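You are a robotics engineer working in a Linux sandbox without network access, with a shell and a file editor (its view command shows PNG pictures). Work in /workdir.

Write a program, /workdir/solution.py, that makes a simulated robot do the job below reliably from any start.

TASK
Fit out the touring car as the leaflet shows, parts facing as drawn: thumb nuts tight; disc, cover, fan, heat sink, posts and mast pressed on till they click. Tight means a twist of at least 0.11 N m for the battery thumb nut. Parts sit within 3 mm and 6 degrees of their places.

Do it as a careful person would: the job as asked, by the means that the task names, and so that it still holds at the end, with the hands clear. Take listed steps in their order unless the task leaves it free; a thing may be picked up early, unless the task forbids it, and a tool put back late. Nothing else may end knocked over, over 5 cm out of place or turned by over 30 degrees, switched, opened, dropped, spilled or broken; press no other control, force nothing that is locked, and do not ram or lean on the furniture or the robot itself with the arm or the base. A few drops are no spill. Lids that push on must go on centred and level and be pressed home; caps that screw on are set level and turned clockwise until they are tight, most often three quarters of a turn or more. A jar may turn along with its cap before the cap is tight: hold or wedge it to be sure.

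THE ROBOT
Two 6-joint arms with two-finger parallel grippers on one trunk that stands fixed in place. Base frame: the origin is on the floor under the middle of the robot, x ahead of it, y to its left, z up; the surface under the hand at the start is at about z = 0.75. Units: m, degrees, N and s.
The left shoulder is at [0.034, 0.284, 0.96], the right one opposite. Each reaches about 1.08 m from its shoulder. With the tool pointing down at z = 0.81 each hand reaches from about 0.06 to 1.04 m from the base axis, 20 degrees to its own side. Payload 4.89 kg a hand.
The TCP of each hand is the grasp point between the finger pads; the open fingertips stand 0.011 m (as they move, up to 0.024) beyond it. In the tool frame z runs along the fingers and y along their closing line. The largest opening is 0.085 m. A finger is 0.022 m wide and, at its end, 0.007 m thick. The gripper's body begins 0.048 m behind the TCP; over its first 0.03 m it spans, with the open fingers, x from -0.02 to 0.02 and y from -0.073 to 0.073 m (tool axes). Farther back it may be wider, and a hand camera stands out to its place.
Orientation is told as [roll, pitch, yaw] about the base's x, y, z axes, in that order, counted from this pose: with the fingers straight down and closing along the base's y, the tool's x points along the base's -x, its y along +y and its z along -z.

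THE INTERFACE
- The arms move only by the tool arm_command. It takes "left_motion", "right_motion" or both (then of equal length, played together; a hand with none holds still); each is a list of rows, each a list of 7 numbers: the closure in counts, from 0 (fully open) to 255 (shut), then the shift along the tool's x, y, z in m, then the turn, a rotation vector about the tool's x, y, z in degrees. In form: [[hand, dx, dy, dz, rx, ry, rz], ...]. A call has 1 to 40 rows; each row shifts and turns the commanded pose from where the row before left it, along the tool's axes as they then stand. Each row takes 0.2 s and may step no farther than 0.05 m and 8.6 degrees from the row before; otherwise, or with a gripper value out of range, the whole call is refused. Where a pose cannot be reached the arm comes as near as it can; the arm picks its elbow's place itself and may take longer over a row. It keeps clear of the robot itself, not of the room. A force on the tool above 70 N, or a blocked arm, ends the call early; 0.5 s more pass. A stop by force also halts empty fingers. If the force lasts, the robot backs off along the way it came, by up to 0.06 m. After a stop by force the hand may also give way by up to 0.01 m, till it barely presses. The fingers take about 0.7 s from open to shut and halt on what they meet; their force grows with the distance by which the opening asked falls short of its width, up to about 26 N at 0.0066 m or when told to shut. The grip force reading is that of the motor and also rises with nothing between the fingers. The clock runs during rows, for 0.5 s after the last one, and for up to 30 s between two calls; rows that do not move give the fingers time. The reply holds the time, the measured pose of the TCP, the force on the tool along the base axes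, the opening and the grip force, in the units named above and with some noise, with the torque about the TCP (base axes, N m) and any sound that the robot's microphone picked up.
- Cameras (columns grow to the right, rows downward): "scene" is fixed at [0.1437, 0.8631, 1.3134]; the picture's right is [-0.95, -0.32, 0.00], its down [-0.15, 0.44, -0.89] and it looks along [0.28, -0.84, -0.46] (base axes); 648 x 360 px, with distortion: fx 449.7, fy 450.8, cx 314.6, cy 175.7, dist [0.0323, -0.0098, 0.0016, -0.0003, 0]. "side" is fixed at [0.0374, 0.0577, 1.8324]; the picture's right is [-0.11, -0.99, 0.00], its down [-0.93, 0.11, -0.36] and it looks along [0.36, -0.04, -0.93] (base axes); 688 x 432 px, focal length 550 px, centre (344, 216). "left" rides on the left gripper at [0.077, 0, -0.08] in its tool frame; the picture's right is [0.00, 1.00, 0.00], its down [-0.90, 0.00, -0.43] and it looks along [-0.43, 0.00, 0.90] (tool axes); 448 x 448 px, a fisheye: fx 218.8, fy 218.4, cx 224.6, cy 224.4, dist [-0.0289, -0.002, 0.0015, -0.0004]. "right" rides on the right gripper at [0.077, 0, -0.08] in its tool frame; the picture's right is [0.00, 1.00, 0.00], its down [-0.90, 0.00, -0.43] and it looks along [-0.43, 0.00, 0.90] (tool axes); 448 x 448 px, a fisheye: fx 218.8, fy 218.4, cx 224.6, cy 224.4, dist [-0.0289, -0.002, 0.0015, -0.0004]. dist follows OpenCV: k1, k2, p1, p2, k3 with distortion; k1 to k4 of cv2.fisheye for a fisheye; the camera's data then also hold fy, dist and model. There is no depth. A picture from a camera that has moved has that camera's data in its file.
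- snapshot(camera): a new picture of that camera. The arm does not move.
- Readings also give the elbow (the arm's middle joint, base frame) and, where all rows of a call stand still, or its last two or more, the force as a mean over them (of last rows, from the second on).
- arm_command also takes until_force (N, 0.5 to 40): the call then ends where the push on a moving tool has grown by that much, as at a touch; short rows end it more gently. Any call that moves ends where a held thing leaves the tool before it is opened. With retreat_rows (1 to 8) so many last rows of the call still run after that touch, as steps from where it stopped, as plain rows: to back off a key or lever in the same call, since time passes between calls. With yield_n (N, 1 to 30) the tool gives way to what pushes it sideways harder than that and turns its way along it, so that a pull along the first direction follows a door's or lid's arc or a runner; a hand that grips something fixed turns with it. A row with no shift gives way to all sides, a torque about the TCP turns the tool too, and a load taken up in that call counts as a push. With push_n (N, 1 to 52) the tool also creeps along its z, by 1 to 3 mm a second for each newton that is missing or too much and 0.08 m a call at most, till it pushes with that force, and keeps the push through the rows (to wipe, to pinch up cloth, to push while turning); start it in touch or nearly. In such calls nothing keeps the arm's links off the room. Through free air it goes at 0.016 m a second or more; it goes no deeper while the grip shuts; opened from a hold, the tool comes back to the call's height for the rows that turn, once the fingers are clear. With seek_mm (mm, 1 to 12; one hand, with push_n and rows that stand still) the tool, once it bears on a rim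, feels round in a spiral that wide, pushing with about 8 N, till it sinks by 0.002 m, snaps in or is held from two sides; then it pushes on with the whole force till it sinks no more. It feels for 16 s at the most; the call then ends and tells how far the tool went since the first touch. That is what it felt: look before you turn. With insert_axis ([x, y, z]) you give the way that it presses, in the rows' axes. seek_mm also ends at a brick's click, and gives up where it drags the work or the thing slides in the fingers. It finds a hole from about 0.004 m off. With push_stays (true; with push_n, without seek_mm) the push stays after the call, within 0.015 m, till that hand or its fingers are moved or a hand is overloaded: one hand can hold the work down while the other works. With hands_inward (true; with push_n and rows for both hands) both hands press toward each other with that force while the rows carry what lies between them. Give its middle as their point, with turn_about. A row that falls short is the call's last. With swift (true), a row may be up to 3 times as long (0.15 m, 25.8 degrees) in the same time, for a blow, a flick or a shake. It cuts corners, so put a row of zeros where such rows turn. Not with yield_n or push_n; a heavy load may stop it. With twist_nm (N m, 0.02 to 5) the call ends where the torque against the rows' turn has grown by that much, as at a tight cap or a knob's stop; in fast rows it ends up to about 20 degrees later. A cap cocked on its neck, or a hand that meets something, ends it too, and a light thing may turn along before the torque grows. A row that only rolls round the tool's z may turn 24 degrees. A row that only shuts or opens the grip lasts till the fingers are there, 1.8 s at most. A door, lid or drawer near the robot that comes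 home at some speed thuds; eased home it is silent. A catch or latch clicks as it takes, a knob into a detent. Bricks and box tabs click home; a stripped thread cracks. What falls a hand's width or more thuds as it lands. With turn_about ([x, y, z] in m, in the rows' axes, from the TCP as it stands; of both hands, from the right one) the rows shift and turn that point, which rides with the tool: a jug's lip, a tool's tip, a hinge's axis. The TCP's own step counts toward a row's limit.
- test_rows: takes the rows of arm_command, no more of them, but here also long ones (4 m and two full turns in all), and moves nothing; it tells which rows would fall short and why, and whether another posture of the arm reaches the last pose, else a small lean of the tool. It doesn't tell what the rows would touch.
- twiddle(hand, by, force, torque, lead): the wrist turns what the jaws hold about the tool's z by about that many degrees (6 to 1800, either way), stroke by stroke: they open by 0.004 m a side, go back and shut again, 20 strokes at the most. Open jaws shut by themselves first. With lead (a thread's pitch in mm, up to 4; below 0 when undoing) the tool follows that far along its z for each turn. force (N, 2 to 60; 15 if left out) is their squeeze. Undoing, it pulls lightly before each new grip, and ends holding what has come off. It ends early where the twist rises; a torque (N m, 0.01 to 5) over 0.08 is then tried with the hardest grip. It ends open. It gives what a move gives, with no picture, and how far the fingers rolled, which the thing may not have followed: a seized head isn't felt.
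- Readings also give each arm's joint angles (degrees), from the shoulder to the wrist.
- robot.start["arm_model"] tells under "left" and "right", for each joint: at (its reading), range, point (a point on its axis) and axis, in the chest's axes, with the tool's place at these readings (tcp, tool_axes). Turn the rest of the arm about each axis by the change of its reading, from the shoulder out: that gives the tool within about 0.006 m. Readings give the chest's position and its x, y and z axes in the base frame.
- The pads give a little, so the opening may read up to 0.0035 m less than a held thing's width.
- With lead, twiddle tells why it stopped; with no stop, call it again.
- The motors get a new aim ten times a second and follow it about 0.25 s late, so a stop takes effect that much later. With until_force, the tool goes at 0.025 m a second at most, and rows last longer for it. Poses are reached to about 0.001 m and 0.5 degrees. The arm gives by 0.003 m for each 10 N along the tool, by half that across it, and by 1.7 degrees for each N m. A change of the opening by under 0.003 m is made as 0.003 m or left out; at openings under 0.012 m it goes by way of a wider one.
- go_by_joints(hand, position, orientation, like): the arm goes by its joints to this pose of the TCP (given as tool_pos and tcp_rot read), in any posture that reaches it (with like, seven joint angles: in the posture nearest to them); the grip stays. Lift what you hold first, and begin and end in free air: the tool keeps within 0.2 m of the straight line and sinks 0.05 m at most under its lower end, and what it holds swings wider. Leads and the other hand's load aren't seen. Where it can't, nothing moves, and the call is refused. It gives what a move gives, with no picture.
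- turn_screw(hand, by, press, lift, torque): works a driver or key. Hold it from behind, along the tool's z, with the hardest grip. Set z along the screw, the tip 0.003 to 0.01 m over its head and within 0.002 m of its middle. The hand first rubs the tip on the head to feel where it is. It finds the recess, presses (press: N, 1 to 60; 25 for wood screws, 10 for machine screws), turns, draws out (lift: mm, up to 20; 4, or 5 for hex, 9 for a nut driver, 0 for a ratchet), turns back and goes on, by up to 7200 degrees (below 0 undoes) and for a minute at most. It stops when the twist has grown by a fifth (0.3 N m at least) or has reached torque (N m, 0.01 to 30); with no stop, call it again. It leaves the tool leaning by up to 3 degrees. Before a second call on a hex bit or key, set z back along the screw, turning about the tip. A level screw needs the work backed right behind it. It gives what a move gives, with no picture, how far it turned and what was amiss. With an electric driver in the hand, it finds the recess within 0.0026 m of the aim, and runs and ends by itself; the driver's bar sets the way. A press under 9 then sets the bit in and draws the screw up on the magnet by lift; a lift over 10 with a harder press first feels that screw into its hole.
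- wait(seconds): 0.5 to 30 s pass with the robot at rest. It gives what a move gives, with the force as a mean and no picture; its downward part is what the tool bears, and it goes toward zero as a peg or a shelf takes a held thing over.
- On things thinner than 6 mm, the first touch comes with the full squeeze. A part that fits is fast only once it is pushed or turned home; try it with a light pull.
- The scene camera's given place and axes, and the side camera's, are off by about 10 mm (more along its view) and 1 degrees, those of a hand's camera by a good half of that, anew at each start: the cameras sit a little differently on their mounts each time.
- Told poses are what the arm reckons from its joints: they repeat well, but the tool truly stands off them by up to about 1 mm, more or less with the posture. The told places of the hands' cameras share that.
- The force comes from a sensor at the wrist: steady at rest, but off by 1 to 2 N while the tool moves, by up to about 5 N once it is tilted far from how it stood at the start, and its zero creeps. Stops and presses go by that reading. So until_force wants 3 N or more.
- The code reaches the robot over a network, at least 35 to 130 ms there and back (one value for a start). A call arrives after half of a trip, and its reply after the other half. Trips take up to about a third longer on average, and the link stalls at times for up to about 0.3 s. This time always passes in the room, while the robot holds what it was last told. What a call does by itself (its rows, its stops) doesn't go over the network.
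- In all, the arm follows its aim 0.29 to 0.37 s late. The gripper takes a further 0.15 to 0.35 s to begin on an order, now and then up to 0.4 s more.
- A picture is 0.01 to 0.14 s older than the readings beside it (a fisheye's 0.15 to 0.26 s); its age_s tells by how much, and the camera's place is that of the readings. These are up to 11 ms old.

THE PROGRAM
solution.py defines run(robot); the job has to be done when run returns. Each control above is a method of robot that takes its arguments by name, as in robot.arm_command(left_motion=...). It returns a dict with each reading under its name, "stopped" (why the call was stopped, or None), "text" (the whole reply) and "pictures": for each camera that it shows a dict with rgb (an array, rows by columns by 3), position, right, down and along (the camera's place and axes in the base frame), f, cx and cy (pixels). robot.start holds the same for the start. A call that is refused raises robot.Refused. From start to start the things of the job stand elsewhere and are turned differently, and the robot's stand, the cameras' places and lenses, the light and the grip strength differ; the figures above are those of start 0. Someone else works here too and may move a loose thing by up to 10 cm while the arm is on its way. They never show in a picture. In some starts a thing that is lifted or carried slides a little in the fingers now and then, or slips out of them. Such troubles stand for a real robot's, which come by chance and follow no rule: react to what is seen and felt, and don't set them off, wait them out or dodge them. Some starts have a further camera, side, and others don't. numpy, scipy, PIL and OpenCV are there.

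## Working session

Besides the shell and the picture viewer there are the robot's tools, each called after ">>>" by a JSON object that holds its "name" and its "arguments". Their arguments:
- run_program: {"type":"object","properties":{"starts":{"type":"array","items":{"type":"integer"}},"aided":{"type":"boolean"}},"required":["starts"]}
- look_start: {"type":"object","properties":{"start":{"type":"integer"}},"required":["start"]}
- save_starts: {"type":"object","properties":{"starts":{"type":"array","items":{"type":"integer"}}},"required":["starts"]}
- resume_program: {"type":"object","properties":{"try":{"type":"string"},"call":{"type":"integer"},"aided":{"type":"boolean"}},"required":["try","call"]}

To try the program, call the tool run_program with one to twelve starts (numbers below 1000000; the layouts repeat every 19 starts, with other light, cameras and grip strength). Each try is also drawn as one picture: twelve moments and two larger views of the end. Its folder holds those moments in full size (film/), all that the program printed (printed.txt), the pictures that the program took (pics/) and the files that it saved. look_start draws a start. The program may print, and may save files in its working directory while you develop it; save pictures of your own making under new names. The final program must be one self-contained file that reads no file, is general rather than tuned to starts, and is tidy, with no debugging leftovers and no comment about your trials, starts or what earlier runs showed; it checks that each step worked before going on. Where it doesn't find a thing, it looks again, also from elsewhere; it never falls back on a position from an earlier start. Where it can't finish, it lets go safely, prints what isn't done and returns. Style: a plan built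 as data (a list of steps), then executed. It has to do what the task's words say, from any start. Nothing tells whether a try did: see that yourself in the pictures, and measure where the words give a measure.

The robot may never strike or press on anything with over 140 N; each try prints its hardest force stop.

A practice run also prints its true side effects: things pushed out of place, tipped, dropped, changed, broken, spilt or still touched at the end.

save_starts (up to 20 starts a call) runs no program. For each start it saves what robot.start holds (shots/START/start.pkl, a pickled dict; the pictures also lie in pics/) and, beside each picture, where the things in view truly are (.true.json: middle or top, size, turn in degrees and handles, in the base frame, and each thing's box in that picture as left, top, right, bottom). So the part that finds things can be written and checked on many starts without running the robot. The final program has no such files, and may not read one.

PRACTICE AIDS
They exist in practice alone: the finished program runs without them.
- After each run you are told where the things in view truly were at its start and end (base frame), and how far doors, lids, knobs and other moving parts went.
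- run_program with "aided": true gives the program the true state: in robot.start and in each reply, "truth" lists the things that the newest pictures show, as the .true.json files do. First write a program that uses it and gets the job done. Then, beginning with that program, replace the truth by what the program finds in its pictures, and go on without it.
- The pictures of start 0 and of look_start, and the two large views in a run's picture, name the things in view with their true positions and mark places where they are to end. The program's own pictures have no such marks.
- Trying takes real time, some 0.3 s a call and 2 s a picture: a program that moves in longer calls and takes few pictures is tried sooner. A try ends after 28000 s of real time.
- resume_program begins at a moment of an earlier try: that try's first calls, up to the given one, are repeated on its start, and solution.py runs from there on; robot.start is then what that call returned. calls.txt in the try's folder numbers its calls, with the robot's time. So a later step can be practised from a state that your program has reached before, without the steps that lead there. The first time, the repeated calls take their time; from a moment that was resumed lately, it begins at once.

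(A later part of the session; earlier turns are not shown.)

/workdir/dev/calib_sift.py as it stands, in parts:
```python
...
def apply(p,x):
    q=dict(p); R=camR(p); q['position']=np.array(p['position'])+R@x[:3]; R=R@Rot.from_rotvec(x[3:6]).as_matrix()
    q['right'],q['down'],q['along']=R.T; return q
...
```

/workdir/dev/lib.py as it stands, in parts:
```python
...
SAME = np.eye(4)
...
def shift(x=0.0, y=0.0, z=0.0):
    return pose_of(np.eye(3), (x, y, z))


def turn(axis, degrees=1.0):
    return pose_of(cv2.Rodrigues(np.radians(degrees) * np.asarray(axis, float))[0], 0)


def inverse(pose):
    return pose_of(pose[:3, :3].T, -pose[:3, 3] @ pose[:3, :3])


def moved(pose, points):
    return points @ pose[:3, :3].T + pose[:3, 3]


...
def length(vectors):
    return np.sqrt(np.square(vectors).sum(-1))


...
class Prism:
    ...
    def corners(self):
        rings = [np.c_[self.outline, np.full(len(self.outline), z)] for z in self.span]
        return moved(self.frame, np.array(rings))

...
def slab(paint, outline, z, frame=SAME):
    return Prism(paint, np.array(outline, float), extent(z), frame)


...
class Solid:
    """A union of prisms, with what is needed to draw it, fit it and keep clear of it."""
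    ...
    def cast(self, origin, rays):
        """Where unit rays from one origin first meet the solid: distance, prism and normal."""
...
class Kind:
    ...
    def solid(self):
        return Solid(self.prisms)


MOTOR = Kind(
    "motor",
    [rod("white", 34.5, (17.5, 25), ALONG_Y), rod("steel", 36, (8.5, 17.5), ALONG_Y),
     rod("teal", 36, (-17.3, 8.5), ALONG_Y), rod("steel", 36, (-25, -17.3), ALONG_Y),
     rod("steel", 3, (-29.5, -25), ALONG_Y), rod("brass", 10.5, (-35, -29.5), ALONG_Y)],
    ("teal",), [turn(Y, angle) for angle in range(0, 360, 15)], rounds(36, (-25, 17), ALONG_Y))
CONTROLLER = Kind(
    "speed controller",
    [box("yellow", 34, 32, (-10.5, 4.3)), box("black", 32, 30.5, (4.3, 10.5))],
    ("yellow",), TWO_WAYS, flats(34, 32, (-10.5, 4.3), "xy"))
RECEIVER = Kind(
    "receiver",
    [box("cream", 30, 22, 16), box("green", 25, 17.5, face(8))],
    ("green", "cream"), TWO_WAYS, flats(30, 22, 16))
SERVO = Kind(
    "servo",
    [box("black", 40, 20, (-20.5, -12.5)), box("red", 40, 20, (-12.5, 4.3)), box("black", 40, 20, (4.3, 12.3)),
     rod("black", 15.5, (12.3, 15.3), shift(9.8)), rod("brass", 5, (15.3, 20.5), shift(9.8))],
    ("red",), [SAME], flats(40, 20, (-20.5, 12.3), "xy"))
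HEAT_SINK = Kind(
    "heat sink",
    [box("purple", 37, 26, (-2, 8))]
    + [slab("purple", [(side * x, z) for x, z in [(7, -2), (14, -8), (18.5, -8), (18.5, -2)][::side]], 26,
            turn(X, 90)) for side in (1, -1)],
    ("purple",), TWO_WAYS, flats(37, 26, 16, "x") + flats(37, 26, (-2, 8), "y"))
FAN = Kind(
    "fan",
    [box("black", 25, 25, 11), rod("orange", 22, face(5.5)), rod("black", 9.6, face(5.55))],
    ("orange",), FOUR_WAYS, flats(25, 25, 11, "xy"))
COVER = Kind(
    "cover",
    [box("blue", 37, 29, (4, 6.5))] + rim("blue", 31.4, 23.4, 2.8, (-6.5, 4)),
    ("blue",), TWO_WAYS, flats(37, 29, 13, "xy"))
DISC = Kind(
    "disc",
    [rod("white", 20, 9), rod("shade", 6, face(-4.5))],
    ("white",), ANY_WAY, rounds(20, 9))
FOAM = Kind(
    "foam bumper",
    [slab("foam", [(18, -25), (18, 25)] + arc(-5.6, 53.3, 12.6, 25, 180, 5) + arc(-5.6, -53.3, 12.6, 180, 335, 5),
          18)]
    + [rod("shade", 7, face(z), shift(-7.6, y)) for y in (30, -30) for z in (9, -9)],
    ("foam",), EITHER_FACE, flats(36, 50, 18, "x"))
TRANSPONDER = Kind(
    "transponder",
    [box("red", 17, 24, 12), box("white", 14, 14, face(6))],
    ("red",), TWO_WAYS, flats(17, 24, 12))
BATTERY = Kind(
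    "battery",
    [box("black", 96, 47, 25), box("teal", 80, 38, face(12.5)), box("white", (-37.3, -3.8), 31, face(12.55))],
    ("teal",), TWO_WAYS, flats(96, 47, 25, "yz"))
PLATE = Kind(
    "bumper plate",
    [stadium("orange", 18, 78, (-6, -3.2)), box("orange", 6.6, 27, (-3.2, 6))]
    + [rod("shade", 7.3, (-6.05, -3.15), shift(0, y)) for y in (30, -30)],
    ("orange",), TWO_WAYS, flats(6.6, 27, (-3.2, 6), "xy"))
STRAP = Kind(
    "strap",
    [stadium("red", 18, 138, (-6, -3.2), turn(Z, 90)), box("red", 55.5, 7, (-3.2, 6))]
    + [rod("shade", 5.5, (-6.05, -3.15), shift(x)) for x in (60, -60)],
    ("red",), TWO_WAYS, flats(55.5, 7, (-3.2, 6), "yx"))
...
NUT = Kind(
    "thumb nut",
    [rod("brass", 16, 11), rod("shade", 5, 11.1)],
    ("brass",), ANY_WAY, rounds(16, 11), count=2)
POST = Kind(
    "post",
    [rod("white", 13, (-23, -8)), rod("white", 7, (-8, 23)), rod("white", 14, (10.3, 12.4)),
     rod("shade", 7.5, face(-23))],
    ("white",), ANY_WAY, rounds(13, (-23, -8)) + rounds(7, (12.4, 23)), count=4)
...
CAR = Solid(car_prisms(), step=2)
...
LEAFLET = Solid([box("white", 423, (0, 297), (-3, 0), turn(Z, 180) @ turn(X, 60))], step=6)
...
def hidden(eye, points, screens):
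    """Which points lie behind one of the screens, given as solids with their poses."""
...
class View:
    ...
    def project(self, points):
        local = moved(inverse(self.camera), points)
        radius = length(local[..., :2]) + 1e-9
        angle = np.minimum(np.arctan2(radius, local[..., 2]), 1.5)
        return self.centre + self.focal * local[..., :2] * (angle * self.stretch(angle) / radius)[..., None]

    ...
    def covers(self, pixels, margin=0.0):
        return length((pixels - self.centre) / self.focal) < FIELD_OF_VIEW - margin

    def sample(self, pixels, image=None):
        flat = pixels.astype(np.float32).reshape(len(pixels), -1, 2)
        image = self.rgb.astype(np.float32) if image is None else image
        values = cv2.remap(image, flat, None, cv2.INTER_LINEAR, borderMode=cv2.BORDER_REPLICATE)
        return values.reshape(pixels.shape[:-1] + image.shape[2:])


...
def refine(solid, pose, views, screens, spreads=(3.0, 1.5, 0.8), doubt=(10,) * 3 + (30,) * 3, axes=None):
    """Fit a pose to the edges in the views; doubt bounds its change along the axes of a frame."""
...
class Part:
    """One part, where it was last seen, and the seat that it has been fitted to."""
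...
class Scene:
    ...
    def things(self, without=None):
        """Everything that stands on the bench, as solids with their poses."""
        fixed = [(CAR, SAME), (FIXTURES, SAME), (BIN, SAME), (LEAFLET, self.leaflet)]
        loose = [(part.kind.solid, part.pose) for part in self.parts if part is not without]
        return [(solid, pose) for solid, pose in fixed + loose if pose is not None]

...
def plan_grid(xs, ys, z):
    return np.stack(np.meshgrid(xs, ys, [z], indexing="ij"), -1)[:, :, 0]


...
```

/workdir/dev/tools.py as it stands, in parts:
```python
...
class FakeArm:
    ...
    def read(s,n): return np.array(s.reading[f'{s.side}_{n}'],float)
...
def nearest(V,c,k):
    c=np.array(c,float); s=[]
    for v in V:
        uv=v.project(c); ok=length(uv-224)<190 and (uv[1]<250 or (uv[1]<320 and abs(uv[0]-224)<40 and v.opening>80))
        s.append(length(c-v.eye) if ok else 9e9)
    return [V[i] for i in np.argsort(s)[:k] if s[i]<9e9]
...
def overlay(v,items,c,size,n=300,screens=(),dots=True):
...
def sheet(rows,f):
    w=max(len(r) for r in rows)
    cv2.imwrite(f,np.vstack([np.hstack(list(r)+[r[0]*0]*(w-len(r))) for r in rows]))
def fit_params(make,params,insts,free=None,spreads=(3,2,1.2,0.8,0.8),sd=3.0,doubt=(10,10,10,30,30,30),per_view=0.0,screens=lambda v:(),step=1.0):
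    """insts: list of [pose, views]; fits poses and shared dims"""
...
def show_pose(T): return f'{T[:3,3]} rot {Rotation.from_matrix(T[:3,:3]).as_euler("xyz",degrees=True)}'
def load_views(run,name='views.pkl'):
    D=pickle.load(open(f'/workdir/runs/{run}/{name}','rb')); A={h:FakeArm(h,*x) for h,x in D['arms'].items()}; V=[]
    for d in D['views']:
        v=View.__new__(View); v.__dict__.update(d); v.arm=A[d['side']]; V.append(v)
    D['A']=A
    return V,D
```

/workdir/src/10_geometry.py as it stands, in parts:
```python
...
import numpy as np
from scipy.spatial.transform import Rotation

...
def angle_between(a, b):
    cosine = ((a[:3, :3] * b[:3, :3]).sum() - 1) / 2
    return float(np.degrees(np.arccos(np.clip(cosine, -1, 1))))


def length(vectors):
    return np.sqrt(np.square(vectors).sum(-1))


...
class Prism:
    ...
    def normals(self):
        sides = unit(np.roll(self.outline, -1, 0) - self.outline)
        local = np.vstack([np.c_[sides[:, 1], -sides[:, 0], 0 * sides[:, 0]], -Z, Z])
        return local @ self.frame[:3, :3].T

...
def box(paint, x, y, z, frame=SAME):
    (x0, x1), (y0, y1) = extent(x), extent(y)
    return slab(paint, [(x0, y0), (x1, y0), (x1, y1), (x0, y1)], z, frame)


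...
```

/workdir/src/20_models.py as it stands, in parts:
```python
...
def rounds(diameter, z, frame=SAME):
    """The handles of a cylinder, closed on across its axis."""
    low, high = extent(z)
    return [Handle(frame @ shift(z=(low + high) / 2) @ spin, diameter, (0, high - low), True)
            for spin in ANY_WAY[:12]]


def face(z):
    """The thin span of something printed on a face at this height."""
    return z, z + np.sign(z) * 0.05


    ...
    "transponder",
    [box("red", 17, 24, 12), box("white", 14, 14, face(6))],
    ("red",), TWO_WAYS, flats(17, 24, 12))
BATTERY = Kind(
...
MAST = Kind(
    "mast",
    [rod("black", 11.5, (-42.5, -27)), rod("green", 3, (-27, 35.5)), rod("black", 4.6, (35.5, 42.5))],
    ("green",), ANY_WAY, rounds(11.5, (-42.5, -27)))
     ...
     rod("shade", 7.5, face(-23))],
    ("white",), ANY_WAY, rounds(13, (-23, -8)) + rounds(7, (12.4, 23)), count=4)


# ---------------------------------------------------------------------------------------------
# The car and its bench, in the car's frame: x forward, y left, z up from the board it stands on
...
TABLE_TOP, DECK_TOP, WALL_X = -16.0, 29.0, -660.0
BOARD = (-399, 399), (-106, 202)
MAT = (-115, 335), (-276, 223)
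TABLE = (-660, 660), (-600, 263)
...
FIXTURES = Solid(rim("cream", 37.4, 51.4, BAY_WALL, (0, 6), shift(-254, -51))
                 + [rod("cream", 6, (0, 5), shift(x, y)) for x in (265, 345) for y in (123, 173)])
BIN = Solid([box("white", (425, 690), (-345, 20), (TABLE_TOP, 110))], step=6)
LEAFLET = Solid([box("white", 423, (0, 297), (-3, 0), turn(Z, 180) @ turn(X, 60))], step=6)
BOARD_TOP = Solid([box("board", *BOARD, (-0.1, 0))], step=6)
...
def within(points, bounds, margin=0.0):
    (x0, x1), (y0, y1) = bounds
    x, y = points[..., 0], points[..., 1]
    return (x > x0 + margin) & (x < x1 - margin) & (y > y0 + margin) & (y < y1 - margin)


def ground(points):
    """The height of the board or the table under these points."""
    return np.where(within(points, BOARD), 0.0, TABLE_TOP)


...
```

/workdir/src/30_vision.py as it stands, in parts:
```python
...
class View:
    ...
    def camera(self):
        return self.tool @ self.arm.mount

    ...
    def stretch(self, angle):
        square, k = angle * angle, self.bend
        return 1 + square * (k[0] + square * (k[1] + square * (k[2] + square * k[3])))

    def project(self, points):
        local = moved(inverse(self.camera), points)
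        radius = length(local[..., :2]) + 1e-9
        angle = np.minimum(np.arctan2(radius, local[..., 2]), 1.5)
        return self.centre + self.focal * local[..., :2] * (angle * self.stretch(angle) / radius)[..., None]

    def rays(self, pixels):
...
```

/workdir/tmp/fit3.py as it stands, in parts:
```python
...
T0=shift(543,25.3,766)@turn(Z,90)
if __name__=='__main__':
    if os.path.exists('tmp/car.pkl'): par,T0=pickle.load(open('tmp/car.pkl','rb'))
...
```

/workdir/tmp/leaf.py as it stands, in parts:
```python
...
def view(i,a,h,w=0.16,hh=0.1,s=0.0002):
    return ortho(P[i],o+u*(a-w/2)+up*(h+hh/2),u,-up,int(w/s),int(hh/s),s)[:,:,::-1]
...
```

```bash
cd /workdir && cat >> dev/tools.py <<'E'
NAMES={'car servo':SERVO,'car receiver':RECEIVER,'car speed controller':CONTROLLER,'car motor':MOTOR,'race battery':BATTERY,'battery strap':STRAP,'foam bumper':FOAM,'bumper plate':PLATE,'lap transponder':TRANSPONDER,'servo disc':DISC,'receiver cover':COVER,'cooling fan':FAN,'motor heat sink':HEAT_SINK,'battery thumb nut':NUT,'body shell post':POST}
RUNS=[0,1,2,5,7,9,12,14,16,17,18,3]
def truths(T,base): return [(NAMES[t['name']],base@shift(*(1000*np.array(t['centre'])))@turn(Z,t['yaw']),t['tilt']) for t in T if t['name'] in NAMES]
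E
cat > tmp/col.py <<'E'
from tools import *
from collections import defaultdict
S=defaultdict(list); BG=defaultdict(list)
for r in RUNS:
    V,D=load_views(f'008_start{r}')
    for side in('left','right'):
        if r==3 and side=='right': continue
        W=[v for v in V if v.arm.side==side]
        g=plan_grid(np.arange(-390,390,9.),np.arange(100,200,9.),0).reshape(-1,3)
        cs=[]
        for v in W:
            p=v.project(g); ok=v.covers(p,.05)&~hidden(v.eye,g,[v.hand,(CAR,SAME)]); cs.append(v.sample(p)[ok])
        white=np.median(np.vstack(cs),0)
        for nm,g in dict(board=g,mat=plan_grid(np.arange(-100,320,5.),np.arange(-150,-115,5.),-16).reshape(-1,3),wood=plan_grid(np.arange(-600,-130,9.),np.arange(-250,-120,9.),-16).reshape(-1,3)).items():
            for v in W:
                p=v.project(g); ok=v.covers(p,.05)&~hidden(v.eye,g,[v.hand,(CAR,SAME),(LEAFLET,D['leaflet'])]); S[nm,1].append(v.sample(p)[ok][::5]/white)
        for k,P,tilt in truths(D['truth'],D['A'][side].base):
            if tilt>1 and k is not POST: continue
            if k is POST and tilt>1: continue
            vs=nearest(W,P[:3,3],4); vs=[v for v in vs if length(v.eye-P[:3,3])<290]
            if not vs: continue
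            for v in vs:
                uv=np.round(v.project(P[:3,3])); h=int(k.solid.radius*1.3)+2
                px=uv+np.stack(np.meshgrid(np.arange(-h,h+1),np.arange(-h,h+1)),-1).reshape(-1,2)
                rays=v.rays(px); d,i,n=k.solid.cast(moved(inverse(P),v.eye),rays@P[:3,:3])
                ok=np.isfinite(d); ok[ok]=~hidden(v.eye,v.eye+rays[ok]*d[ok,None],[v.hand,(CAR,SAME),(LEAFLET,D['leaflet'])]); ok&=v.covers(px,.05)
                for paint in set(k.solid.paints):
                    m=(ok&(k.solid.paints[i]==paint)).reshape(2*h+1,-1).astype(np.uint8)
                    m=cv2.erode(m,np.ones((3,3))).ravel()>0
                    for up in(0,1):
                        mm=m&((n[:,2]>.6)==up)
                        if mm.any(): S[k.name+'/'+paint,up].append(v.sample(px[mm])/white)
S={k:np.vstack(x) for k,x in S.items()}
pickle.dump(S,open('tmp/col.pkl','wb'))
for k in sorted(S):
    x=S[k]
    if len(x)>30:
        l=x.mean(1); o=np.argsort(l); n=len(o)
        print(f'{k[0]:26s}{k[1]} {n:6d}',*[np.median(x[o[int(a*n):int(b*n)]],0) for a,b in((.02,.2),(.4,.6),(.8,.98))])
E
./py tmp/col.py
```

```text
battery/black             0   9971 [0.17 0.16 0.13] [0.21 0.21 0.2 ] [0.35 0.36 0.36]
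battery/black             1  14774 [0.29 0.28 0.27] [0.39 0.39 0.38] [0.61 0.58 0.56]
battery/teal              1  25421 [0.36 0.86 0.88] [0.47 1.05 1.07] [0.88 1.26 1.25]
battery/white             1  15368 [1.2  1.12 1.09] [1.45 1.34 1.3 ] [1.57 1.48 1.44]
board                     1  33770 [0.72 0.7  0.7 ] [0.99 1.   1.  ] [1.14 1.15 1.15]
bumper plate/orange       0   3449 [0.94 0.42 0.12] [1.3  0.68 0.27] [1.52 0.96 0.53]
bumper plate/orange       1  30783 [1.22 0.66 0.33] [1.52 0.92 0.52] [1.6  1.14 0.75]
bumper plate/shade        1    927 [0.5  0.4  0.31] [0.73 0.61 0.57] [1.04 0.88 0.81]
cover/blue                0   4462 [0.12 0.22 0.4 ] [0.21 0.36 0.64] [0.32 0.51 0.88]
cover/blue                1  25010 [0.34 0.56 0.94] [0.46 0.76 1.25] [0.78 0.96 1.33]
disc/white                0    911 [0.5  0.46 0.41] [0.85 0.79 0.73] [1.23 1.13 1.05]
disc/white                1   5638 [1.16 1.05 0.98] [1.49 1.33 1.26] [1.67 1.5  1.39]
fan/black                 0   2752 [0.09 0.09 0.08] [0.2 0.2 0.2] [0.34 0.33 0.32]
fan/black                 1   4296 [0.35 0.31 0.29] [0.46 0.41 0.39] [0.59 0.53 0.5 ]
fan/orange                1   6075 [0.6  0.28 0.1 ] [0.95 0.5  0.25] [1.31 0.76 0.43]
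foam bumper/foam          0  13001 [0.21 0.2  0.21] [0.46 0.46 0.48] [0.72 0.7  0.71]
foam bumper/foam          1 104590 [0.48 0.46 0.47] [0.64 0.62 0.64] [0.74 0.71 0.73]
foam bumper/shade         1    758 [0.59 0.57 0.58] [0.66 0.63 0.65] [0.73 0.7  0.72]
heat sink/purple          0   3351 [0.2  0.07 0.21] [0.3  0.15 0.38] [0.51 0.3  0.6 ]
heat sink/purple          1  19973 [0.28 0.1  0.36] [0.53 0.24 0.62] [0.95 0.52 1.02]
mat                       1  19459 [0.31 0.29 0.29] [0.39 0.37 0.37] [0.53 0.51 0.49]
motor/brass               0    179 [0.49 0.4  0.32] [1.11 1.02 0.94] [1.51 1.39 1.29]
motor/brass               1    293 [0.51 0.42 0.34] [1.15 1.06 0.98] [1.55 1.42 1.32]
motor/steel               0   3153 [0.53 0.49 0.42] [0.89 0.86 0.8 ] [1.51 1.33 1.23]
motor/steel               1   4398 [0.6  0.66 0.61] [0.96 0.97 0.9 ] [1.5  1.37 1.3 ]
motor/teal                0   2944 [0.21 0.4  0.4 ] [0.3  0.63 0.64] [0.48 0.95 0.96]
motor/teal                1   8760 [0.23 0.56 0.57] [0.36 0.91 0.92] [0.96 1.26 1.23]
motor/white               0   1858 [0.36 0.28 0.18] [0.43 0.44 0.38] [0.7  0.65 0.59]
motor/white               1   1912 [0.39 0.3  0.2 ] [0.57 0.55 0.49] [0.97 0.91 0.85]
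post/white                0   2392 [0.76 0.71 0.66] [1.13 1.04 0.96] [1.43 1.31 1.25]
post/white                1   2217 [1.21 1.1  1.02] [1.43 1.3  1.24] [1.52 1.39 1.35]
receiver/cream            0   3113 [0.5  0.44 0.37] [0.76 0.71 0.6 ] [1.09 1.   0.88]
receiver/cream            1    978 [0.9  0.85 0.73] [1.24 1.17 1.02] [1.38 1.3  1.18]
receiver/green            1   8939 [0.32 0.74 0.41] [0.52 0.92 0.58] [0.9  1.2  0.91]
servo/black               0   2423 [0.13 0.12 0.13] [0.25 0.22 0.22] [0.49 0.45 0.45]
servo/black               1  13350 [0.33 0.3  0.3 ] [0.44 0.41 0.39] [0.67 0.61 0.58]
servo/brass               0     74 [0.36 0.33 0.35] [0.48 0.45 0.45] [0.7  0.67 0.66]
servo/brass               1    193 [0.36 0.34 0.34] [0.53 0.5  0.49] [0.68 0.64 0.65]
servo/red                 0   2685 [0.2  0.03 0.03] [0.48 0.14 0.13] [0.61 0.33 0.31]
speed controller/black    0   1372 [0.15 0.14 0.08] [0.29 0.27 0.22] [0.5  0.45 0.35]
speed controller/black    1  32567 [0.19 0.21 0.21] [0.32 0.33 0.33] [0.51 0.51 0.5 ]
speed controller/yellow   0   4334 [0.48 0.38 0.12] [0.77 0.61 0.2 ] [1.39 1.16 0.45]
strap/red                 0   5699 [0.57 0.03 0.02] [0.87 0.11 0.09] [1.19 0.27 0.24]
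strap/red                 1  46914 [0.78 0.15 0.13] [1.18 0.25 0.22] [1.5  0.41 0.37]
strap/shade               1    200 [0.48 0.25 0.25] [0.73 0.45 0.44] [1.   0.69 0.67]
thumb nut/brass           0   1606 [0.45 0.31 0.07] [0.62 0.47 0.19] [0.95 0.76 0.42]
thumb nut/brass           1   5063 [0.92 0.67 0.24] [1.3  0.97 0.38] [1.56 1.37 0.84]
thumb nut/shade           1    156 [0.12 0.05 0.  ] [0.25 0.13 0.  ] [0.47 0.32 0.01]
transponder/red           0   1633 [0.52 0.18 0.13] [0.77 0.31 0.26] [1.2  0.48 0.45]
transponder/red           1   1881 [1.05 0.39 0.33] [1.37 0.56 0.5 ] [1.5  0.71 0.65]
transponder/white         1   2662 [1.11 1.   0.96] [1.4  1.27 1.22] [1.62 1.44 1.32]
wood                      1  12302 [0.59 0.43 0.3 ] [0.83 0.59 0.41] [1.01 0.75 0.51]
```

```bash
cd /workdir && cat > src/35_colour.py <<'E'
# ---------------------------------------------------------------------------------------------
# Colours: how much likelier a pixel is to show a paint than whatever lies behind it
# ---------------------------------------------------------------------------------------------

# Each paint when lit from above, as a multiple of the board's colour in the same camera.
PAINTS = {
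    "black": (0.30, 0.29, 0.28), "blue": (0.34, 0.66, 1.20), "brass": (1.20, 0.90, 0.28),
    "coral": (1.30, 0.46, 0.40), "cream": (1.20, 1.12, 0.96), "foam": (0.60, 0.58, 0.60),
    "green": (0.36, 0.86, 0.46), "orange": (1.45, 0.72, 0.20), "purple": (0.62, 0.22, 0.76),
    "red": (1.05, 0.14, 0.12), "shade": (0.50, 0.45, 0.40), "steel": (1.00, 0.97, 0.90),
    "teal": (0.32, 0.95, 0.97), "white": (1.46, 1.32, 1.24), "yellow": (1.30, 1.02, 0.26),
}
SHADING = (0.62, 0.33), (1.0, 0.16)
DAYLIGHT = np.array((1.08, 1.0, 0.95))
RANDOM = np.random.default_rng(0)


def colour_codes(colours):
    levels = np.clip(colours, 0, 255).astype(np.uint16) >> 3
    return levels[..., 0] << 10 | levels[..., 1] << 5 | levels[..., 2]


def density(colours):
    """How often each colour code turns up among some colours, smoothed."""
    counts = np.bincount(colour_codes(colours), minlength=1 << 15).astype(np.float32)
    return gaussian_filter(counts.reshape(32, 32, 32), 0.6, mode="nearest").ravel() / max(len(colours), 1)


class Backdrop:
    """What a view would show of the bench and some things: a coarse map of depth and of surface."""

    CELL = 4
    SURFACES = OTHER, WOOD, MAT, BOARD, CAR, FIXTURE = range(6)

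    def __init__(self, view, things):
        rows, columns = (np.arange((self.CELL - 1) / 2, size, self.CELL) for size in view.rgb.shape[:2])
        pixels = np.stack(np.meshgrid(columns, rows), -1).reshape(-1, 2)
        rays = view.rays(pixels)
        on_board, on_table = (view.eye + rays * ((z - view.eye[2]) / np.minimum(rays[:, 2:], -1e-3))
                              for z in (0, TABLE_TOP))
        surfaces = np.select([within(on_board, BOARD), within(on_table, MAT), within(on_table, TABLE)],
                             [self.BOARD, self.MAT, self.WOOD], self.OTHER)
        depths = np.where(view.covers(pixels, 0.02), np.inf, 0)
        for solid, pose in things + [view.hand]:
            eye, local = moved(inverse(pose), view.eye), rays @ pose[:3, :3]
            distance = solid.cast(eye, local)[0]
            surfaces[distance < depths] = {CAR: self.CAR, FIXTURES: self.FIXTURE}.get(solid, self.OTHER)
            depths = np.minimum(depths, distance)
        self.surfaces = surfaces.reshape(len(rows), -1).astype(np.uint8)
        self.depths = depths.reshape(len(rows), -1).astype(np.float32)

    def full_size(self, cells):
        return np.repeat(np.repeat(cells, self.CELL, 0), self.CELL, 1)


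class Palette:
    """How the paints and the bench's surfaces look in one camera, learnt from its own views."""

    def __init__(self, views, things):
        backdrops = [Backdrop(view, things) for view in views]
        colours = np.array([view.rgb[2::Backdrop.CELL, 2::Backdrop.CELL] for view in views])
        surfaces = np.array([np.where(backdrop.depths > 0, backdrop.surfaces, -1) for backdrop in backdrops])
        self.board = np.median(colours[surfaces == Backdrop.BOARD], 0)
        self.surfaces = []
        for surface in Backdrop.SURFACES:
            seen = colours[surfaces == surface]
            shaded = seen * RANDOM.uniform(0.5, 1.1, (len(seen), 1))
            self.surfaces.append(0.8 * density(seen) + 0.2 * density(shaded) + 1e-5)
        self.paints = np.array([[self.painted(colour, *light) for light in SHADING] for colour in PAINTS.values()])

    def painted(self, colour, light, scatter, count=20000):
        matt = np.array(colour) * RANDOM.lognormal(np.log(light), scatter, (count, 1))
        gloss = DAYLIGHT * RANDOM.exponential(0.1 * light, (count, 1))
        tinted = (matt + gloss) * RANDOM.lognormal(0, 0.03, (count, 3))
        return density(self.board * tinted + RANDOM.normal(0, 3, (count, 3)))


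class Evidence:
    """One view, weighed pixel by pixel against the bench as it would look without the part sought."""

    def __init__(self, view, things):
        self.view, self.palette, self.codes = view, view.arm.palette, colour_codes(view.rgb)
        backdrop, nearby = Backdrop(view, things), np.ones((3, 3), np.uint8)
        self.depths = backdrop.full_size(cv2.erode(backdrop.depths, nearby))
        self.usual = np.max([backdrop.full_size(cv2.dilate(np.uint8(backdrop.surfaces == surface), nearby))
                             * table[self.codes] for surface, table in enumerate(self.palette.surfaces)], 0)

    def set_aside(self, solid, pose):
        """Leave out the pixels that a known part accounts for."""
        pixels = self.view.project(moved(pose, solid.cloud)).round().astype(np.int32)
        mask = cv2.fillConvexPoly(np.zeros(self.depths.shape, np.uint8), cv2.convexHull(pixels), 1)
        self.depths[cv2.dilate(mask, np.ones((3, 3), np.uint8)) > 0] = 0

    def weigh(self, points, paints, lit):
        """The log odds that points have these paints, whether they can be seen, and their distances."""
        height, width = self.codes.shape
        pixels = self.view.project(points) + 0.5
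        index = pixels[..., 1].clip(0, height - 1).astype(np.int32) * width + pixels[..., 0].clip(
            0, width - 1).astype(np.int32)
        odds = self.palette.paints[paints, lit, self.codes.take(index)] / self.usual.take(index)
        distances = length(points - self.view.eye.astype(points.dtype))
        return np.log(np.minimum(0.12 + odds, 20)), distances < self.depths.take(index) + 3, distances
E
cat > src/45_search.py <<'E'
# ---------------------------------------------------------------------------------------------
# Finding parts
# ---------------------------------------------------------------------------------------------

SIGHT_LINES = Rotation.random(150, random_state=0).apply(Z)
FACES_UP = [SAME, turn(X, 180), turn(X, 90), turn(X, -90), turn(Y, 90), turn(Y, -90)]


class Skin:
    """Points on a kind's surface with their paints, and the directions from which each is in sight."""

    def __init__(self, kind, count):
        solid = kind.solid
        rows, paints = solid.skin(round(np.sqrt(solid.skin(solid.step)[0][:, 6].sum() / count), 1))
        self.points, self.normals, self.areas = np.float32(rows[:, :3]), np.float32(rows[:, 3:6]), rows[:, 6]
        self.paints = np.array([list(PAINTS).index(paint) for paint in paints])
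        self.open = np.array([~hidden(500 * line, self.points, [(solid, SAME)]) | (self.normals @ line < 0.05)
                              for line in SIGHT_LINES])

    def likeness(self, poses, evidence):
        """For each pose, the summed log odds of the pixels that the part would cover, and their number."""
        rotations, places = np.float32(poses[:, :3, :3]), np.float32(poses[:, None, :3, 3])
        points = self.points @ rotations.transpose(0, 2, 1) + places
        lit = np.uint8(rotations[:, 2] @ self.normals.T > 0.5)
        total = count = 0
        for witness in evidence:
            odds, seen, distances = witness.weigh(points, self.paints, lit)
            eyes = ((np.float32(witness.view.eye) - places) @ rotations)[:, 0]
            facing = np.maximum(eyes @ self.normals.T - (self.points * self.normals).sum(1), 0)
            pixels = facing * (seen & self.open[(eyes @ SIGHT_LINES.T).argmax(1)]) / distances ** 3
            weights = self.areas * witness.view.focal.prod()
            total, count = total + (pixels * odds) @ weights, count + pixels @ weights
        return total, count


skin_of = lru_cache(maxsize=None)(Skin)


def gaps_below(kind, poses):
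    """How far a part stands above the board or the table in each pose."""
    skin = skin_of(kind, 250)
    points = np.vstack([skin.points, kind.solid.corners]) @ poses[:, :3, :3].transpose(0, 2, 1) + poses[:, None, :3, 3]
    return (points[..., 2] - ground(points)).min(1)


def alike(kind, a, b):
    """The angle between two poses of a part, leaving out the turns that make no difference."""
    return min(angle_between(a @ like, b) for like in kind.turns)


@lru_cache(maxsize=None)
def resting_turns(kind):
    """The distinct ways in which a part can lie with one of its axes upright."""
    turns = []
    for heading, face_up in product(range(0, 360, 20), FACES_UP):
        pose = turn(Z, heading) @ face_up
        if all(alike(kind, pose, other) > 12 for other in turns):
            turns.append(pose)
    return np.array(turns)


def climb(kind, poses, evidence, steps, tries=10):
    """Improve each pose by random steps that shrink; tell the poses and their scores, best first."""
    skin, count = skin_of(kind, 250), len(poses)
    for step in steps:
        trials = np.repeat(poses, tries, 0)
        twists = RANDOM.normal(0, step, (len(trials), 6)) * (RANDOM.random((len(trials), 6)) < 0.5)
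        twists[::tries] = 0
        trials[:, :3, :3] = Rotation.from_rotvec(twists[:, 3:] * 1.3 / kind.solid.radius).as_matrix() @ trials[:, :3, :3]
        trials[:, :3, 3] += twists[:, :3]
        gaps = gaps_below(kind, trials)
        trials[:, 2, 3] -= np.where(np.arange(len(trials)) % tries > tries / 3, gaps, np.minimum(gaps, 0))
        scores = skin.likeness(trials, evidence)[0].reshape(count, tries)
        poses = trials[np.arange(count) * tries + scores.argmax(1)]
    order = np.argsort(-scores.max(1))
    return poses[order], scores.max(1)[order]


def witnesses(evidence, place, count):
    """The views that show a place best."""
    def merit(witness):
        _, seen, distances = witness.weigh(place + 12 * np.array([0 * X, X, -X, Y, -Y]), 0, 0)
        return seen.mean() / distances[0] ** 2
    return [witness for witness in sorted(evidence, key=merit, reverse=True)[:count] if merit(witness) > 0]


def likely_poses(kind, place, evidence, count=12):
    """The poses near a place that fit the views best, with their scores."""
    turns = resting_turns(kind)
    poses = np.repeat(turns, 700 // len(turns), 0)
    poses[:, :3, 3] = place + RANDOM.normal(0, 2 + 0.2 * kind.solid.radius, (len(poses), 3))
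    poses[:, 2, 3] -= gaps_below(kind, poses)
    scores = skin_of(kind, 250).likeness(poses, evidence)[0].reshape(len(turns), -1)
    best = poses.reshape(len(turns), -1, 4, 4)[np.arange(len(turns)), scores.argmax(1)]
    poses, _ = climb(kind, best[np.argsort(-scores.max(1))[:2 * count]], evidence, np.geomspace(5, 2, 6))
    return climb(kind, poses[:count // 2], evidence, np.geomspace(2.5, 0.4, 18))


def mark_maps(evidence, paints, step=3.0):
    """A plan of the table and, for each paint, how strongly the views show it there."""
    plan = plan_grid(np.arange(*TABLE[0], step), np.arange(-380, TABLE[1][1], step), 0)
    indices, maps = np.array([list(PAINTS).index(paint) for paint in paints]), []
    for height in (7, 20, 45):
        plan[..., 2] = ground(plan) + height
        votes, counts = np.zeros((len(paints), *plan.shape[:2]), np.float32), np.ones(plan.shape[:2], np.float32)
        for witness in evidence:
            near = length(plan - witness.view.eye) < 400
            odds, seen, _ = witness.weigh(np.float32(plan[near]), indices[:, None, None], np.array([[0], [1]]))
            votes[:, near] += seen * odds.max(1)
            counts[near] += seen
        maps.append(np.maximum(votes / counts, 0))
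    plan[..., 2] = ground(plan) + 10
    return plan, dict(zip(paints, np.max(maps, 0)))
E
sed -i 's/^from scipy.spatial.transform import Rotation/from scipy.ndimage import gaussian_filter\nfrom scipy.spatial.transform import Rotation/' src/10_geometry.py
python3 - <<'E'
import re
p='/workdir/src/20_models.py'; s=open(p).read()
s=s.replace('''[box("red", 17, 24, 12), box("white", 14, 14, face(6))],
    ("red",)''','''[box("coral", 17, 24, 12), box("white", 14, 14, face(6))],
    ("coral",)''')
open(p,'w').write(s)
p='/workdir/src/30_vision.py'; s=open(p).read()
s=s.replace('''        local = moved(inverse(self.camera), points)
        radius = length(local[..., :2]) + 1e-9
        angle = np.minimum(np.arctan2(radius, local[..., 2]), 1.5)
        return self.centre + self.focal * local[..., :2] * (angle * self.stretch(angle) / radius)[..., None]
''','''        x, y, z = np.moveaxis(moved(inverse(self.camera).astype(np.result_type(points, np.float32)), points), -1, 0)
        radius = np.sqrt(x * x + y * y) + 1e-6
        angle = np.minimum(np.arctan2(radius, z), 1.5)
        scale, (fx, fy), (cx, cy) = angle * self.stretch(angle) / radius, self.focal.tolist(), self.centre.tolist()
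        return np.stack([cx + fx * x * scale, cy + fy * y * scale], -1)
''').replace("square, k = angle * angle, self.bend\n","square, k = angle * angle, self.bend.tolist()\n")
open(p,'w').write(s)
p='/workdir/src/10_geometry.py'; s=open(p).read()
s=s.replace("return np.sqrt(np.square(vectors).sum(-1))",'return np.sqrt(np.einsum("...i,...i->...", vectors, vectors))')
open(p,'w').write(s)
E
cat > tmp/t.py <<'E'
from tools import *
V,D=load_views('008_start12')
sc=Scene([],D['leaflet'])
t=time.time()
for a in D['A'].values(): a.palette=Palette([v for v in V if v.arm is a],sc.things()); print(a.palette.board)
print(time.time()-t); t=time.time()
E=[Evidence(v,sc.things()) for v in V]
print(time.time()-t); t=time.time()
marks=['teal','yellow','green','red','purple','orange','blue','white','foam','coral','brass','cream']
plan,M=mark_maps(E,marks)
print(time.time()-t); t=time.time()
ims=[cv2.putText(np.uint8(np.clip(M[m].T[::-1]*85,0,255)).copy(),m,(5,15),0,.5,255) for m in marks]
sheet([ims[i:i+3] for i in range(0,12,3)],'tmp/o.png')
E
./py tmp/t.py
```

```text
[153.  176.  184.5]
[150. 155. 153.]
3.4565653800964355
3.529881238937378
0.7910511493682861
```

View /workdir/tmp/o.png

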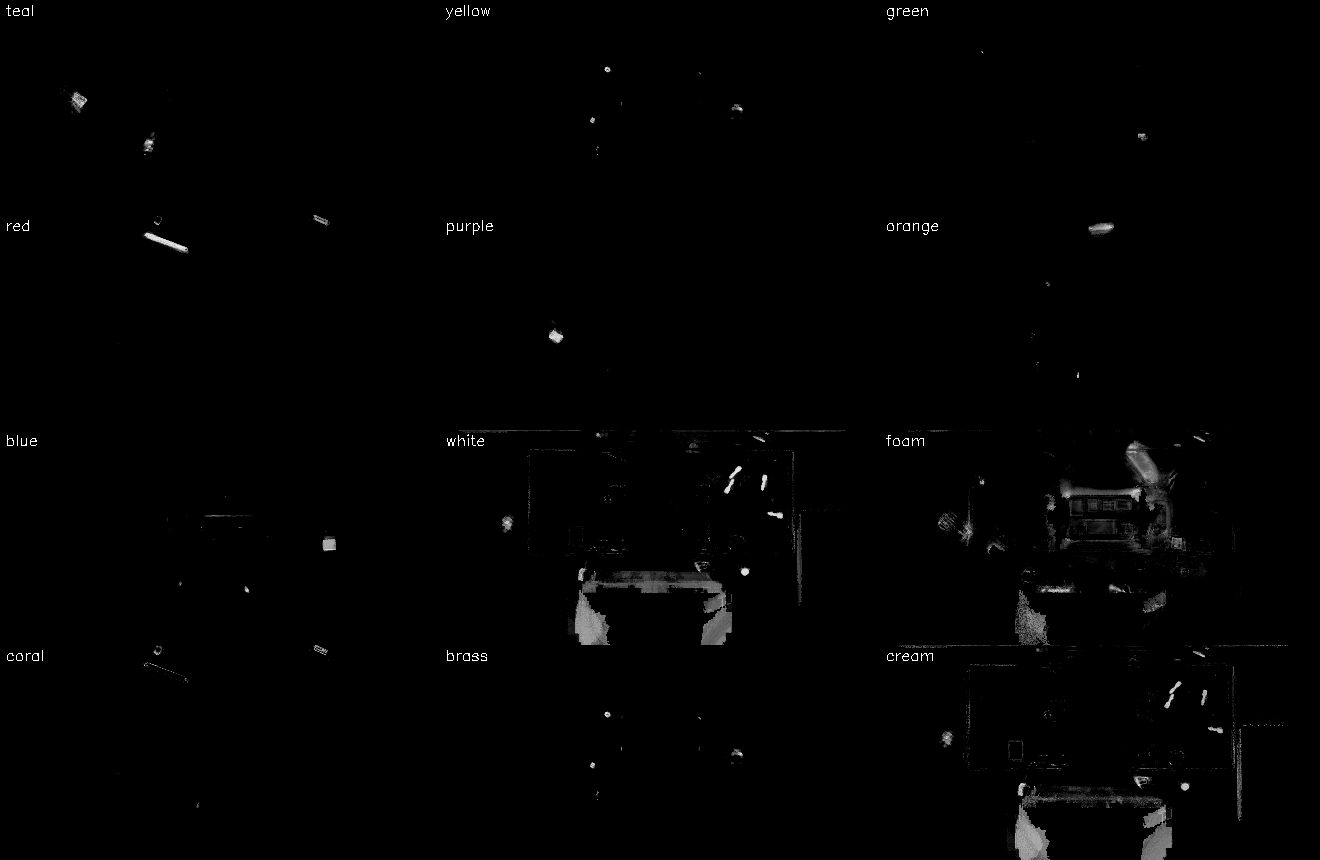

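```bash
cd /workdir && cat > tmp/t.py <<'E'
from tools import *
rows=[]
SUP=Solid([slab('white',[(0,0),(-150,0),(-148,250)][::-1],380,turn(Z,90)@turn(X,90))],6)
for r in (12,0):
    V,D=load_views(f'008_start{r}'); L=D['leaflet']; print(show_pose(L))
    row=[]
    for sx in(1,-1):
        c=moved(L,np.array([sx*210,-80,60]))
        W=sorted([v for v in V if v.covers(v.project(c),.15) and not hidden(v.eye,c[None],[v.hand])[0]],key=lambda v:-sx*(v.eye[0]-c[0])+.7*length(v.eye-c))[:2]
        for v in W:
            im=overlay(v,[(LEAFLET,L)],c,420,340); row.append(im)
    rows.append(row)
sheet(rows,'tmp/o.png')
E
./py tmp/t.py
```

```text
[ -25.12 -198.57  -12.87] rot [-0.01  0.09 -0.27]
[ -48.81 -170.69  -12.45] rot [-0.17  0.1   0.51]
```

View /workdir/tmp/o.png

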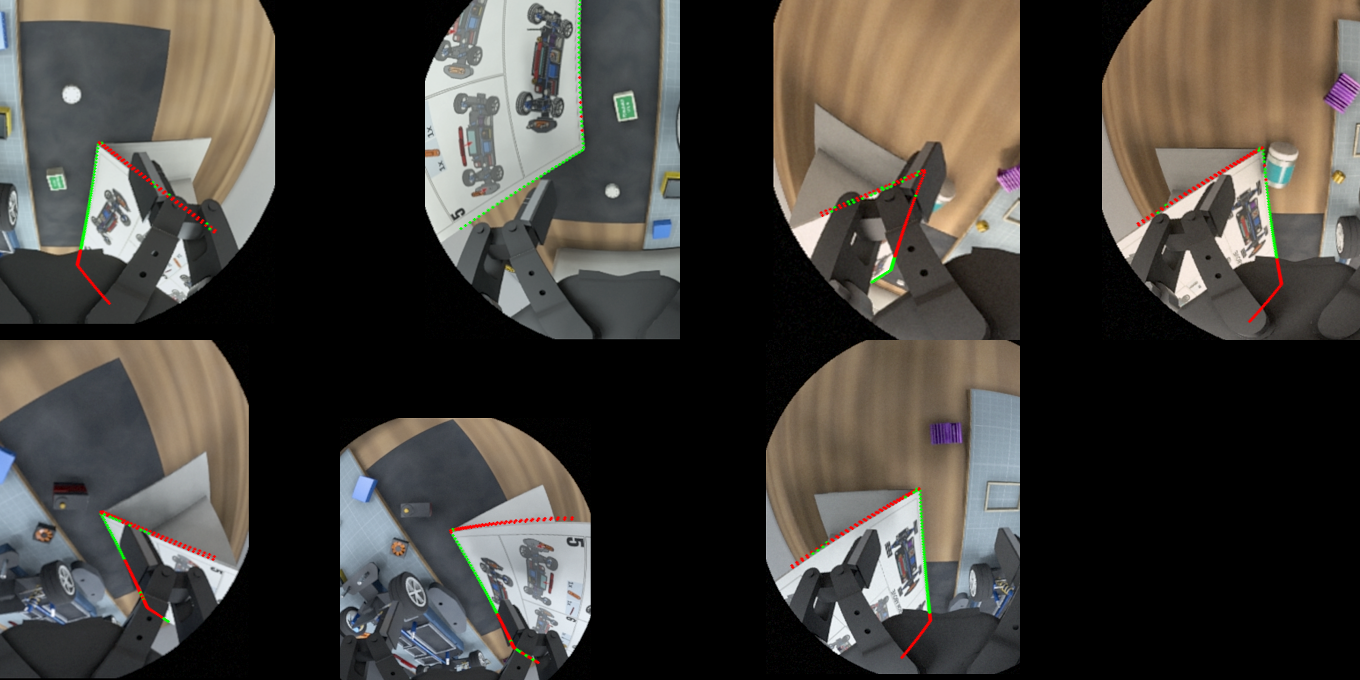

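```bash
cd /workdir && cat > tmp/t.py <<'E'
from tools import *
def mk(w,lean,d,t,z): return [box('white',w,(0,297),(-3,0),shift(z=z)@turn(Z,180)@turn(X,lean)),box('white',w,(-d,-4),(-3,t))]
rows=[]
for r in (12,0,1,2,5,7):
    V,D=load_views(f'008_start{r}'); L=D['leaflet']
    I=[[L,V]]
    P,S=fit_params(mk,dict(w=423,lean=60,d=165,t=0,z=0),I,spreads=(6,4,3,2,1.2),sd=5,doubt=(10,10,.01,.01,.01,5),screens=lambda v:[v.hand,(CAR,SAME)],step=6)
    print(show_pose(I[0][0])); L=I[0][0]
    row=[]
    for sx in(1,-1):
        c=moved(L,np.array([sx*210,-80,60]))
        W=sorted([v for v in V if v.covers(v.project(c),.15) and not hidden(v.eye,c[None],[v.hand])[0]],key=lambda v:-sx*(v.eye[0]-c[0])+.7*length(v.eye-c))[:2]
        for v in W:
            im=overlay(v,[(S,L)],c,420,300,[v.hand]); row.append(im)
    rows.append(row)
sheet(rows[:2],'tmp/o.png')
E
./py tmp/t.py
```

```text
w=418.96 lean=61.61 d=193.68? t=-0.56? z=0.65
[ -24.96 -198.01  -12.85] rot [-0.04  0.07 -0.07]
w=419.15 lean=60.69 d=194.64 t=-1.97 z=0.99
[ -48.91 -170.24  -12.43] rot [-0.2   0.07  0.62]
w=419.34 lean=60.96 d=194.00? t=-1.20 z=0.53
[ -19.74 -189.46  -11.89] rot [-0.14 -0.23  8.71]
w=419.37 lean=60.60 d=193.59? t=-0.08 z=1.03
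[  35.9  -189.17  -12.58] rot [-0.06  0.05 -8.99]
w=418.95 lean=60.87 d=193.58? t=-0.94 z=1.62
[ -48.48 -193.67  -12.41] rot [-0.14  0.02  7.94]
w=419.73 lean=60.09 d=194.82? t=-1.21 z=1.48
[  65.2  -196.01  -12.5 ] rot [-0.09  0.09 -3.1 ]
```

```bash
cd /workdir && python3 - <<'E'
p='/workdir/src/20_models.py'; s=open(p).read()
s=s.replace('''LEAFLET = Solid([box("white", 423, (0, 297), (-3, 0), turn(Z, 180) @ turn(X, 60))], step=6)''',
'''LEAFLET = Solid([box("white", 420, (0, 297), (-3, 0), shift(z=1) @ turn(Z, 180) @ turn(X, 61)),
                 box("white", 420, (-194, -4), (-3, 0))], step=6)''')
open(p,'w').write(s)
p='/workdir/src/35_colour.py'; s=open(p).read()
s=s.replace("SURFACES = OTHER, WOOD, MAT, BOARD, CAR, FIXTURE = range(6)","SURFACES = OTHER, WOOD, MAT, BOARD, CAR, FIXTURE, LEAFLET = range(7)")
s=s.replace("""            surfaces[distance < depths] = {CAR: self.CAR, FIXTURES: self.FIXTURE}.get(solid, self.OTHER)
""","""            surfaces[distance < depths] = own.get(solid, self.OTHER)
""").replace("""        for solid, pose in things + [view.hand]:
""","""        own = {CAR: self.CAR, FIXTURES: self.FIXTURE, LEAFLET: self.LEAFLET}
        for solid, pose in things + [view.hand]:
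""")
open(p,'w').write(s)
E
cat >> src/45_search.py <<'E'


def peaks(votes, size, count):
    """The cells of the strongest patches of about a size (in cells) on a map."""
    smooth = cv2.GaussianBlur(votes, (0, 0), size / 4)
    cells = np.argwhere((smooth == cv2.dilate(smooth, np.ones((2 * int(size / 2) + 1,) * 2))) & (smooth > 0.02))
    return sorted(map(tuple, cells), key=lambda cell: -smooth[cell])[:count]


def find_parts(parts, evidence):
    """Give the parts the poses that explain the most of the views, the plainest finds first."""
    kinds = list(dict.fromkeys(part.kind for part in parts))
    plan, maps = mark_maps(evidence, sorted({paint for kind in kinds for paint in kind.marks}))
    queue = []
    for kind in kinds:
        for cell in peaks(sum(maps[paint] for paint in kind.marks), kind.solid.radius / 3, kind.count + 5):
            near = witnesses(evidence, plan[cell], 6)
            if near:
                poses, scores = likely_poses(kind, plan[cell], near)
                queue.append((scores[0], kind, poses[0], near))
    while queue:
        score, kind, pose, near = queue.pop(int(np.argmax([entry[0] for entry in queue])))
        part = next((part for part in parts if part.kind is kind and part.pose is None), None)
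        (total,), (count,) = skin_of(kind, 250).likeness(pose[None], near)
        if part is None or total < 30 + 0.2 * count:
            continue
        if total < 0.9 * score:
            poses, scores = likely_poses(kind, pose[:3, 3], near)
            queue.append((scores[0], kind, poses[0], near))
            continue
        part.pose = pose
        part.info = (total, count, len(near))
        for witness in evidence:
            witness.set_aside(kind.solid, pose)
E
cat >> src/20_models.py <<'E'
E
python3 - <<'E'
p='/workdir/src/20_models.py'; s=open(p).read()
s=s.replace('''rounds(7, (12.4, 23)), count=4)
''','''rounds(7, (12.4, 23)), count=4)
KINDS = (MOTOR, CONTROLLER, RECEIVER, SERVO, HEAT_SINK, FAN, COVER, DISC, FOAM, TRANSPONDER, BATTERY, PLATE, STRAP,
         MAST, NUT, POST)
''')
open(p,'w').write(s)
E
cat > tmp/find.py <<'E'
from tools import *
def find(r):
    V,D=load_views(f'008_start{r}')
    if r==3: V=[v for v in V if v.arm.side=='left']
    L=refine(LEAFLET,D['leaflet'],V,lambda v:[v.hand,(CAR,SAME)],(3,1.5),(20,20,.3,.1,.1,5))
    sc=Scene([Part(k) for k in KINDS for _ in range(k.count)],L); t=time.time()
    for a in {v.arm for v in V}: a.palette=Palette([v for v in V if v.arm is a],sc.things())
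    E=[Evidence(v,sc.things()) for v in V]
    find_parts(sc.parts,E)
    T=truths(D['truth'],D['A']['left'].base); out=[]
    for p in sc.parts:
        if p.pose is None: out.append(f'{p.kind.name}:MISSING'); continue
        c=[(length(moved(p.pose,(p.kind.solid.corners.min(0)+p.kind.solid.corners.max(0))/2)-P[:3,3]),P,tl) for k,P,tl in T if k is p.kind]
        tilt=np.degrees(np.arccos(p.pose[2,2])); s=f'{p.kind.name[:9]}({p.info[0]:.0f},{p.info[0]/p.info[1]:.1f})'
        if c:
            d,P,tl=min(c,key=lambda x:x[0])
            if p.kind is POST and d>20: s+=f't{tilt:.0f}'
            else:
                a=alike(p.kind,p.pose,P) if tl<1 else abs(tilt-tl)
                if p.kind in(MOTOR,FOAM) and tl>=1: a=0
                if d>3 or a>8: s+=f' !!d{d:.0f} a{a:.0f} t{tilt:.0f}/{tl}'
        else: s+=f'{p.place} t{tilt:.0f}'
        out.append(s)
    print(r,f'{time.time()-t:.0f}s',' '.join(out),flush=True)
    pickle.dump(dict(leaflet=L,parts=[(KINDS.index(p.kind),p.pose) for p in sc.parts]),open(f'tmp/found{r}.pkl','wb'))
    return V,sc
if __name__=='__main__':
    for r in map(int,sys.argv[1:]): find(r)
E
./py tmp/find.py 0 12 & ./py tmp/find.py 5 9; wait
```

```text
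0 23s motor(19571,2.3) !!d4 a178 t8/0 speed con(9731,1.8) receiver(6896,2.2) servo(2561,0.5) !!d2 a179 t2/0 heat sink(4966,1.5) !!d7 a161 t160/0 fan(990,0.4) cover(8338,1.7) disc:MISSING foam bump(28973,1.1) !!d10 a175 t6/0 transpond(4564,1.9) battery(24621,1.5) !!d5 a15 t6/21 bumper pl(8774,1.5) strap(20485,2.4) mast(1945,1.5)[-354.78  106.98   42.52] t0 thumb nut(1805,1.6) thumb nut(1795,1.7) post(5739,2.5)t89 post(5512,2.4)t89 post(4939,2.4)t89 post(4874,2.5)
5 24s motor(12289,1.4) speed con(12534,1.7) !!d1 a88 t2/0 receiver(10257,2.6) servo(9720,1.6) heat sink(9579,2.1) fan(2365,0.8) cover(13787,2.9) disc(3594,2.6) foam bump(25257,1.4) !!d1 a176 t4/0 transpond(3952,2.1) battery(7125,0.4) bumper pl(8888,2.0) strap(19717,2.4) mast(2020,1.6)[-355.16  107.41   42.56] t1 thumb nut(1607,1.4) !!d1 a174 t174/0 thumb nut(1174,1.3) !!d4 a64 t64/0 post(7403,2.7)t87 post(4469,2.6)t89 post(3469,1.8)t1 post(758,1.6)t119
9 22s motor(17625,1.9) speed con(6422,1.5) receiver(7355,2.1) servo(3572,0.7) !!d2 a178 t2/0 heat sink(4727,1.6) !!d8 a63 t63/0 fan(1755,0.7) !!d1 a178 t178/0 cover(12718,2.9) disc(3596,2.7) foam bump(22839,2.1) transpond(2998,1.9) battery(37541,2.2) bumper pl(4873,0.8) strap(14853,1.9) !!d10 a1 t1/0 mast(1979,1.7)[-354.92  108.05   42.63] t1 thumb nut(1639,1.7) !!d2 a175 t175/0 thumb nut(1454,1.8) post(4967,2.7)t90 post(4074,2.5)t60 post(3506,1.7) post(3453,2.4)t88
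12 23s motor(8469,1.5) speed con(6029,1.5) receiver(5247,2.0) servo(3842,0.6) heat sink(7544,1.8) fan(335,1.6) !!d414 a19 t71/90 cover(7865,1.7) disc(2889,2.4) !!d2 a9 t5/0 foam bump(16379,0.9) !!d15 a176 t3/0 transpond(3436,1.8) battery(33779,2.1) bumper pl(5304,1.4) strap(19173,2.2) !!d2 a10 t10/0 mast(1782,1.6)[-354.96  106.78   42.54] t0 thumb nut(1315,1.7) thumb nut(1116,1.2) !!d5 a64 t64/0 post(5315,2.5)t90 post(5099,2.4) post(4929,2.6)t89 post(4567,2.5)t89
```

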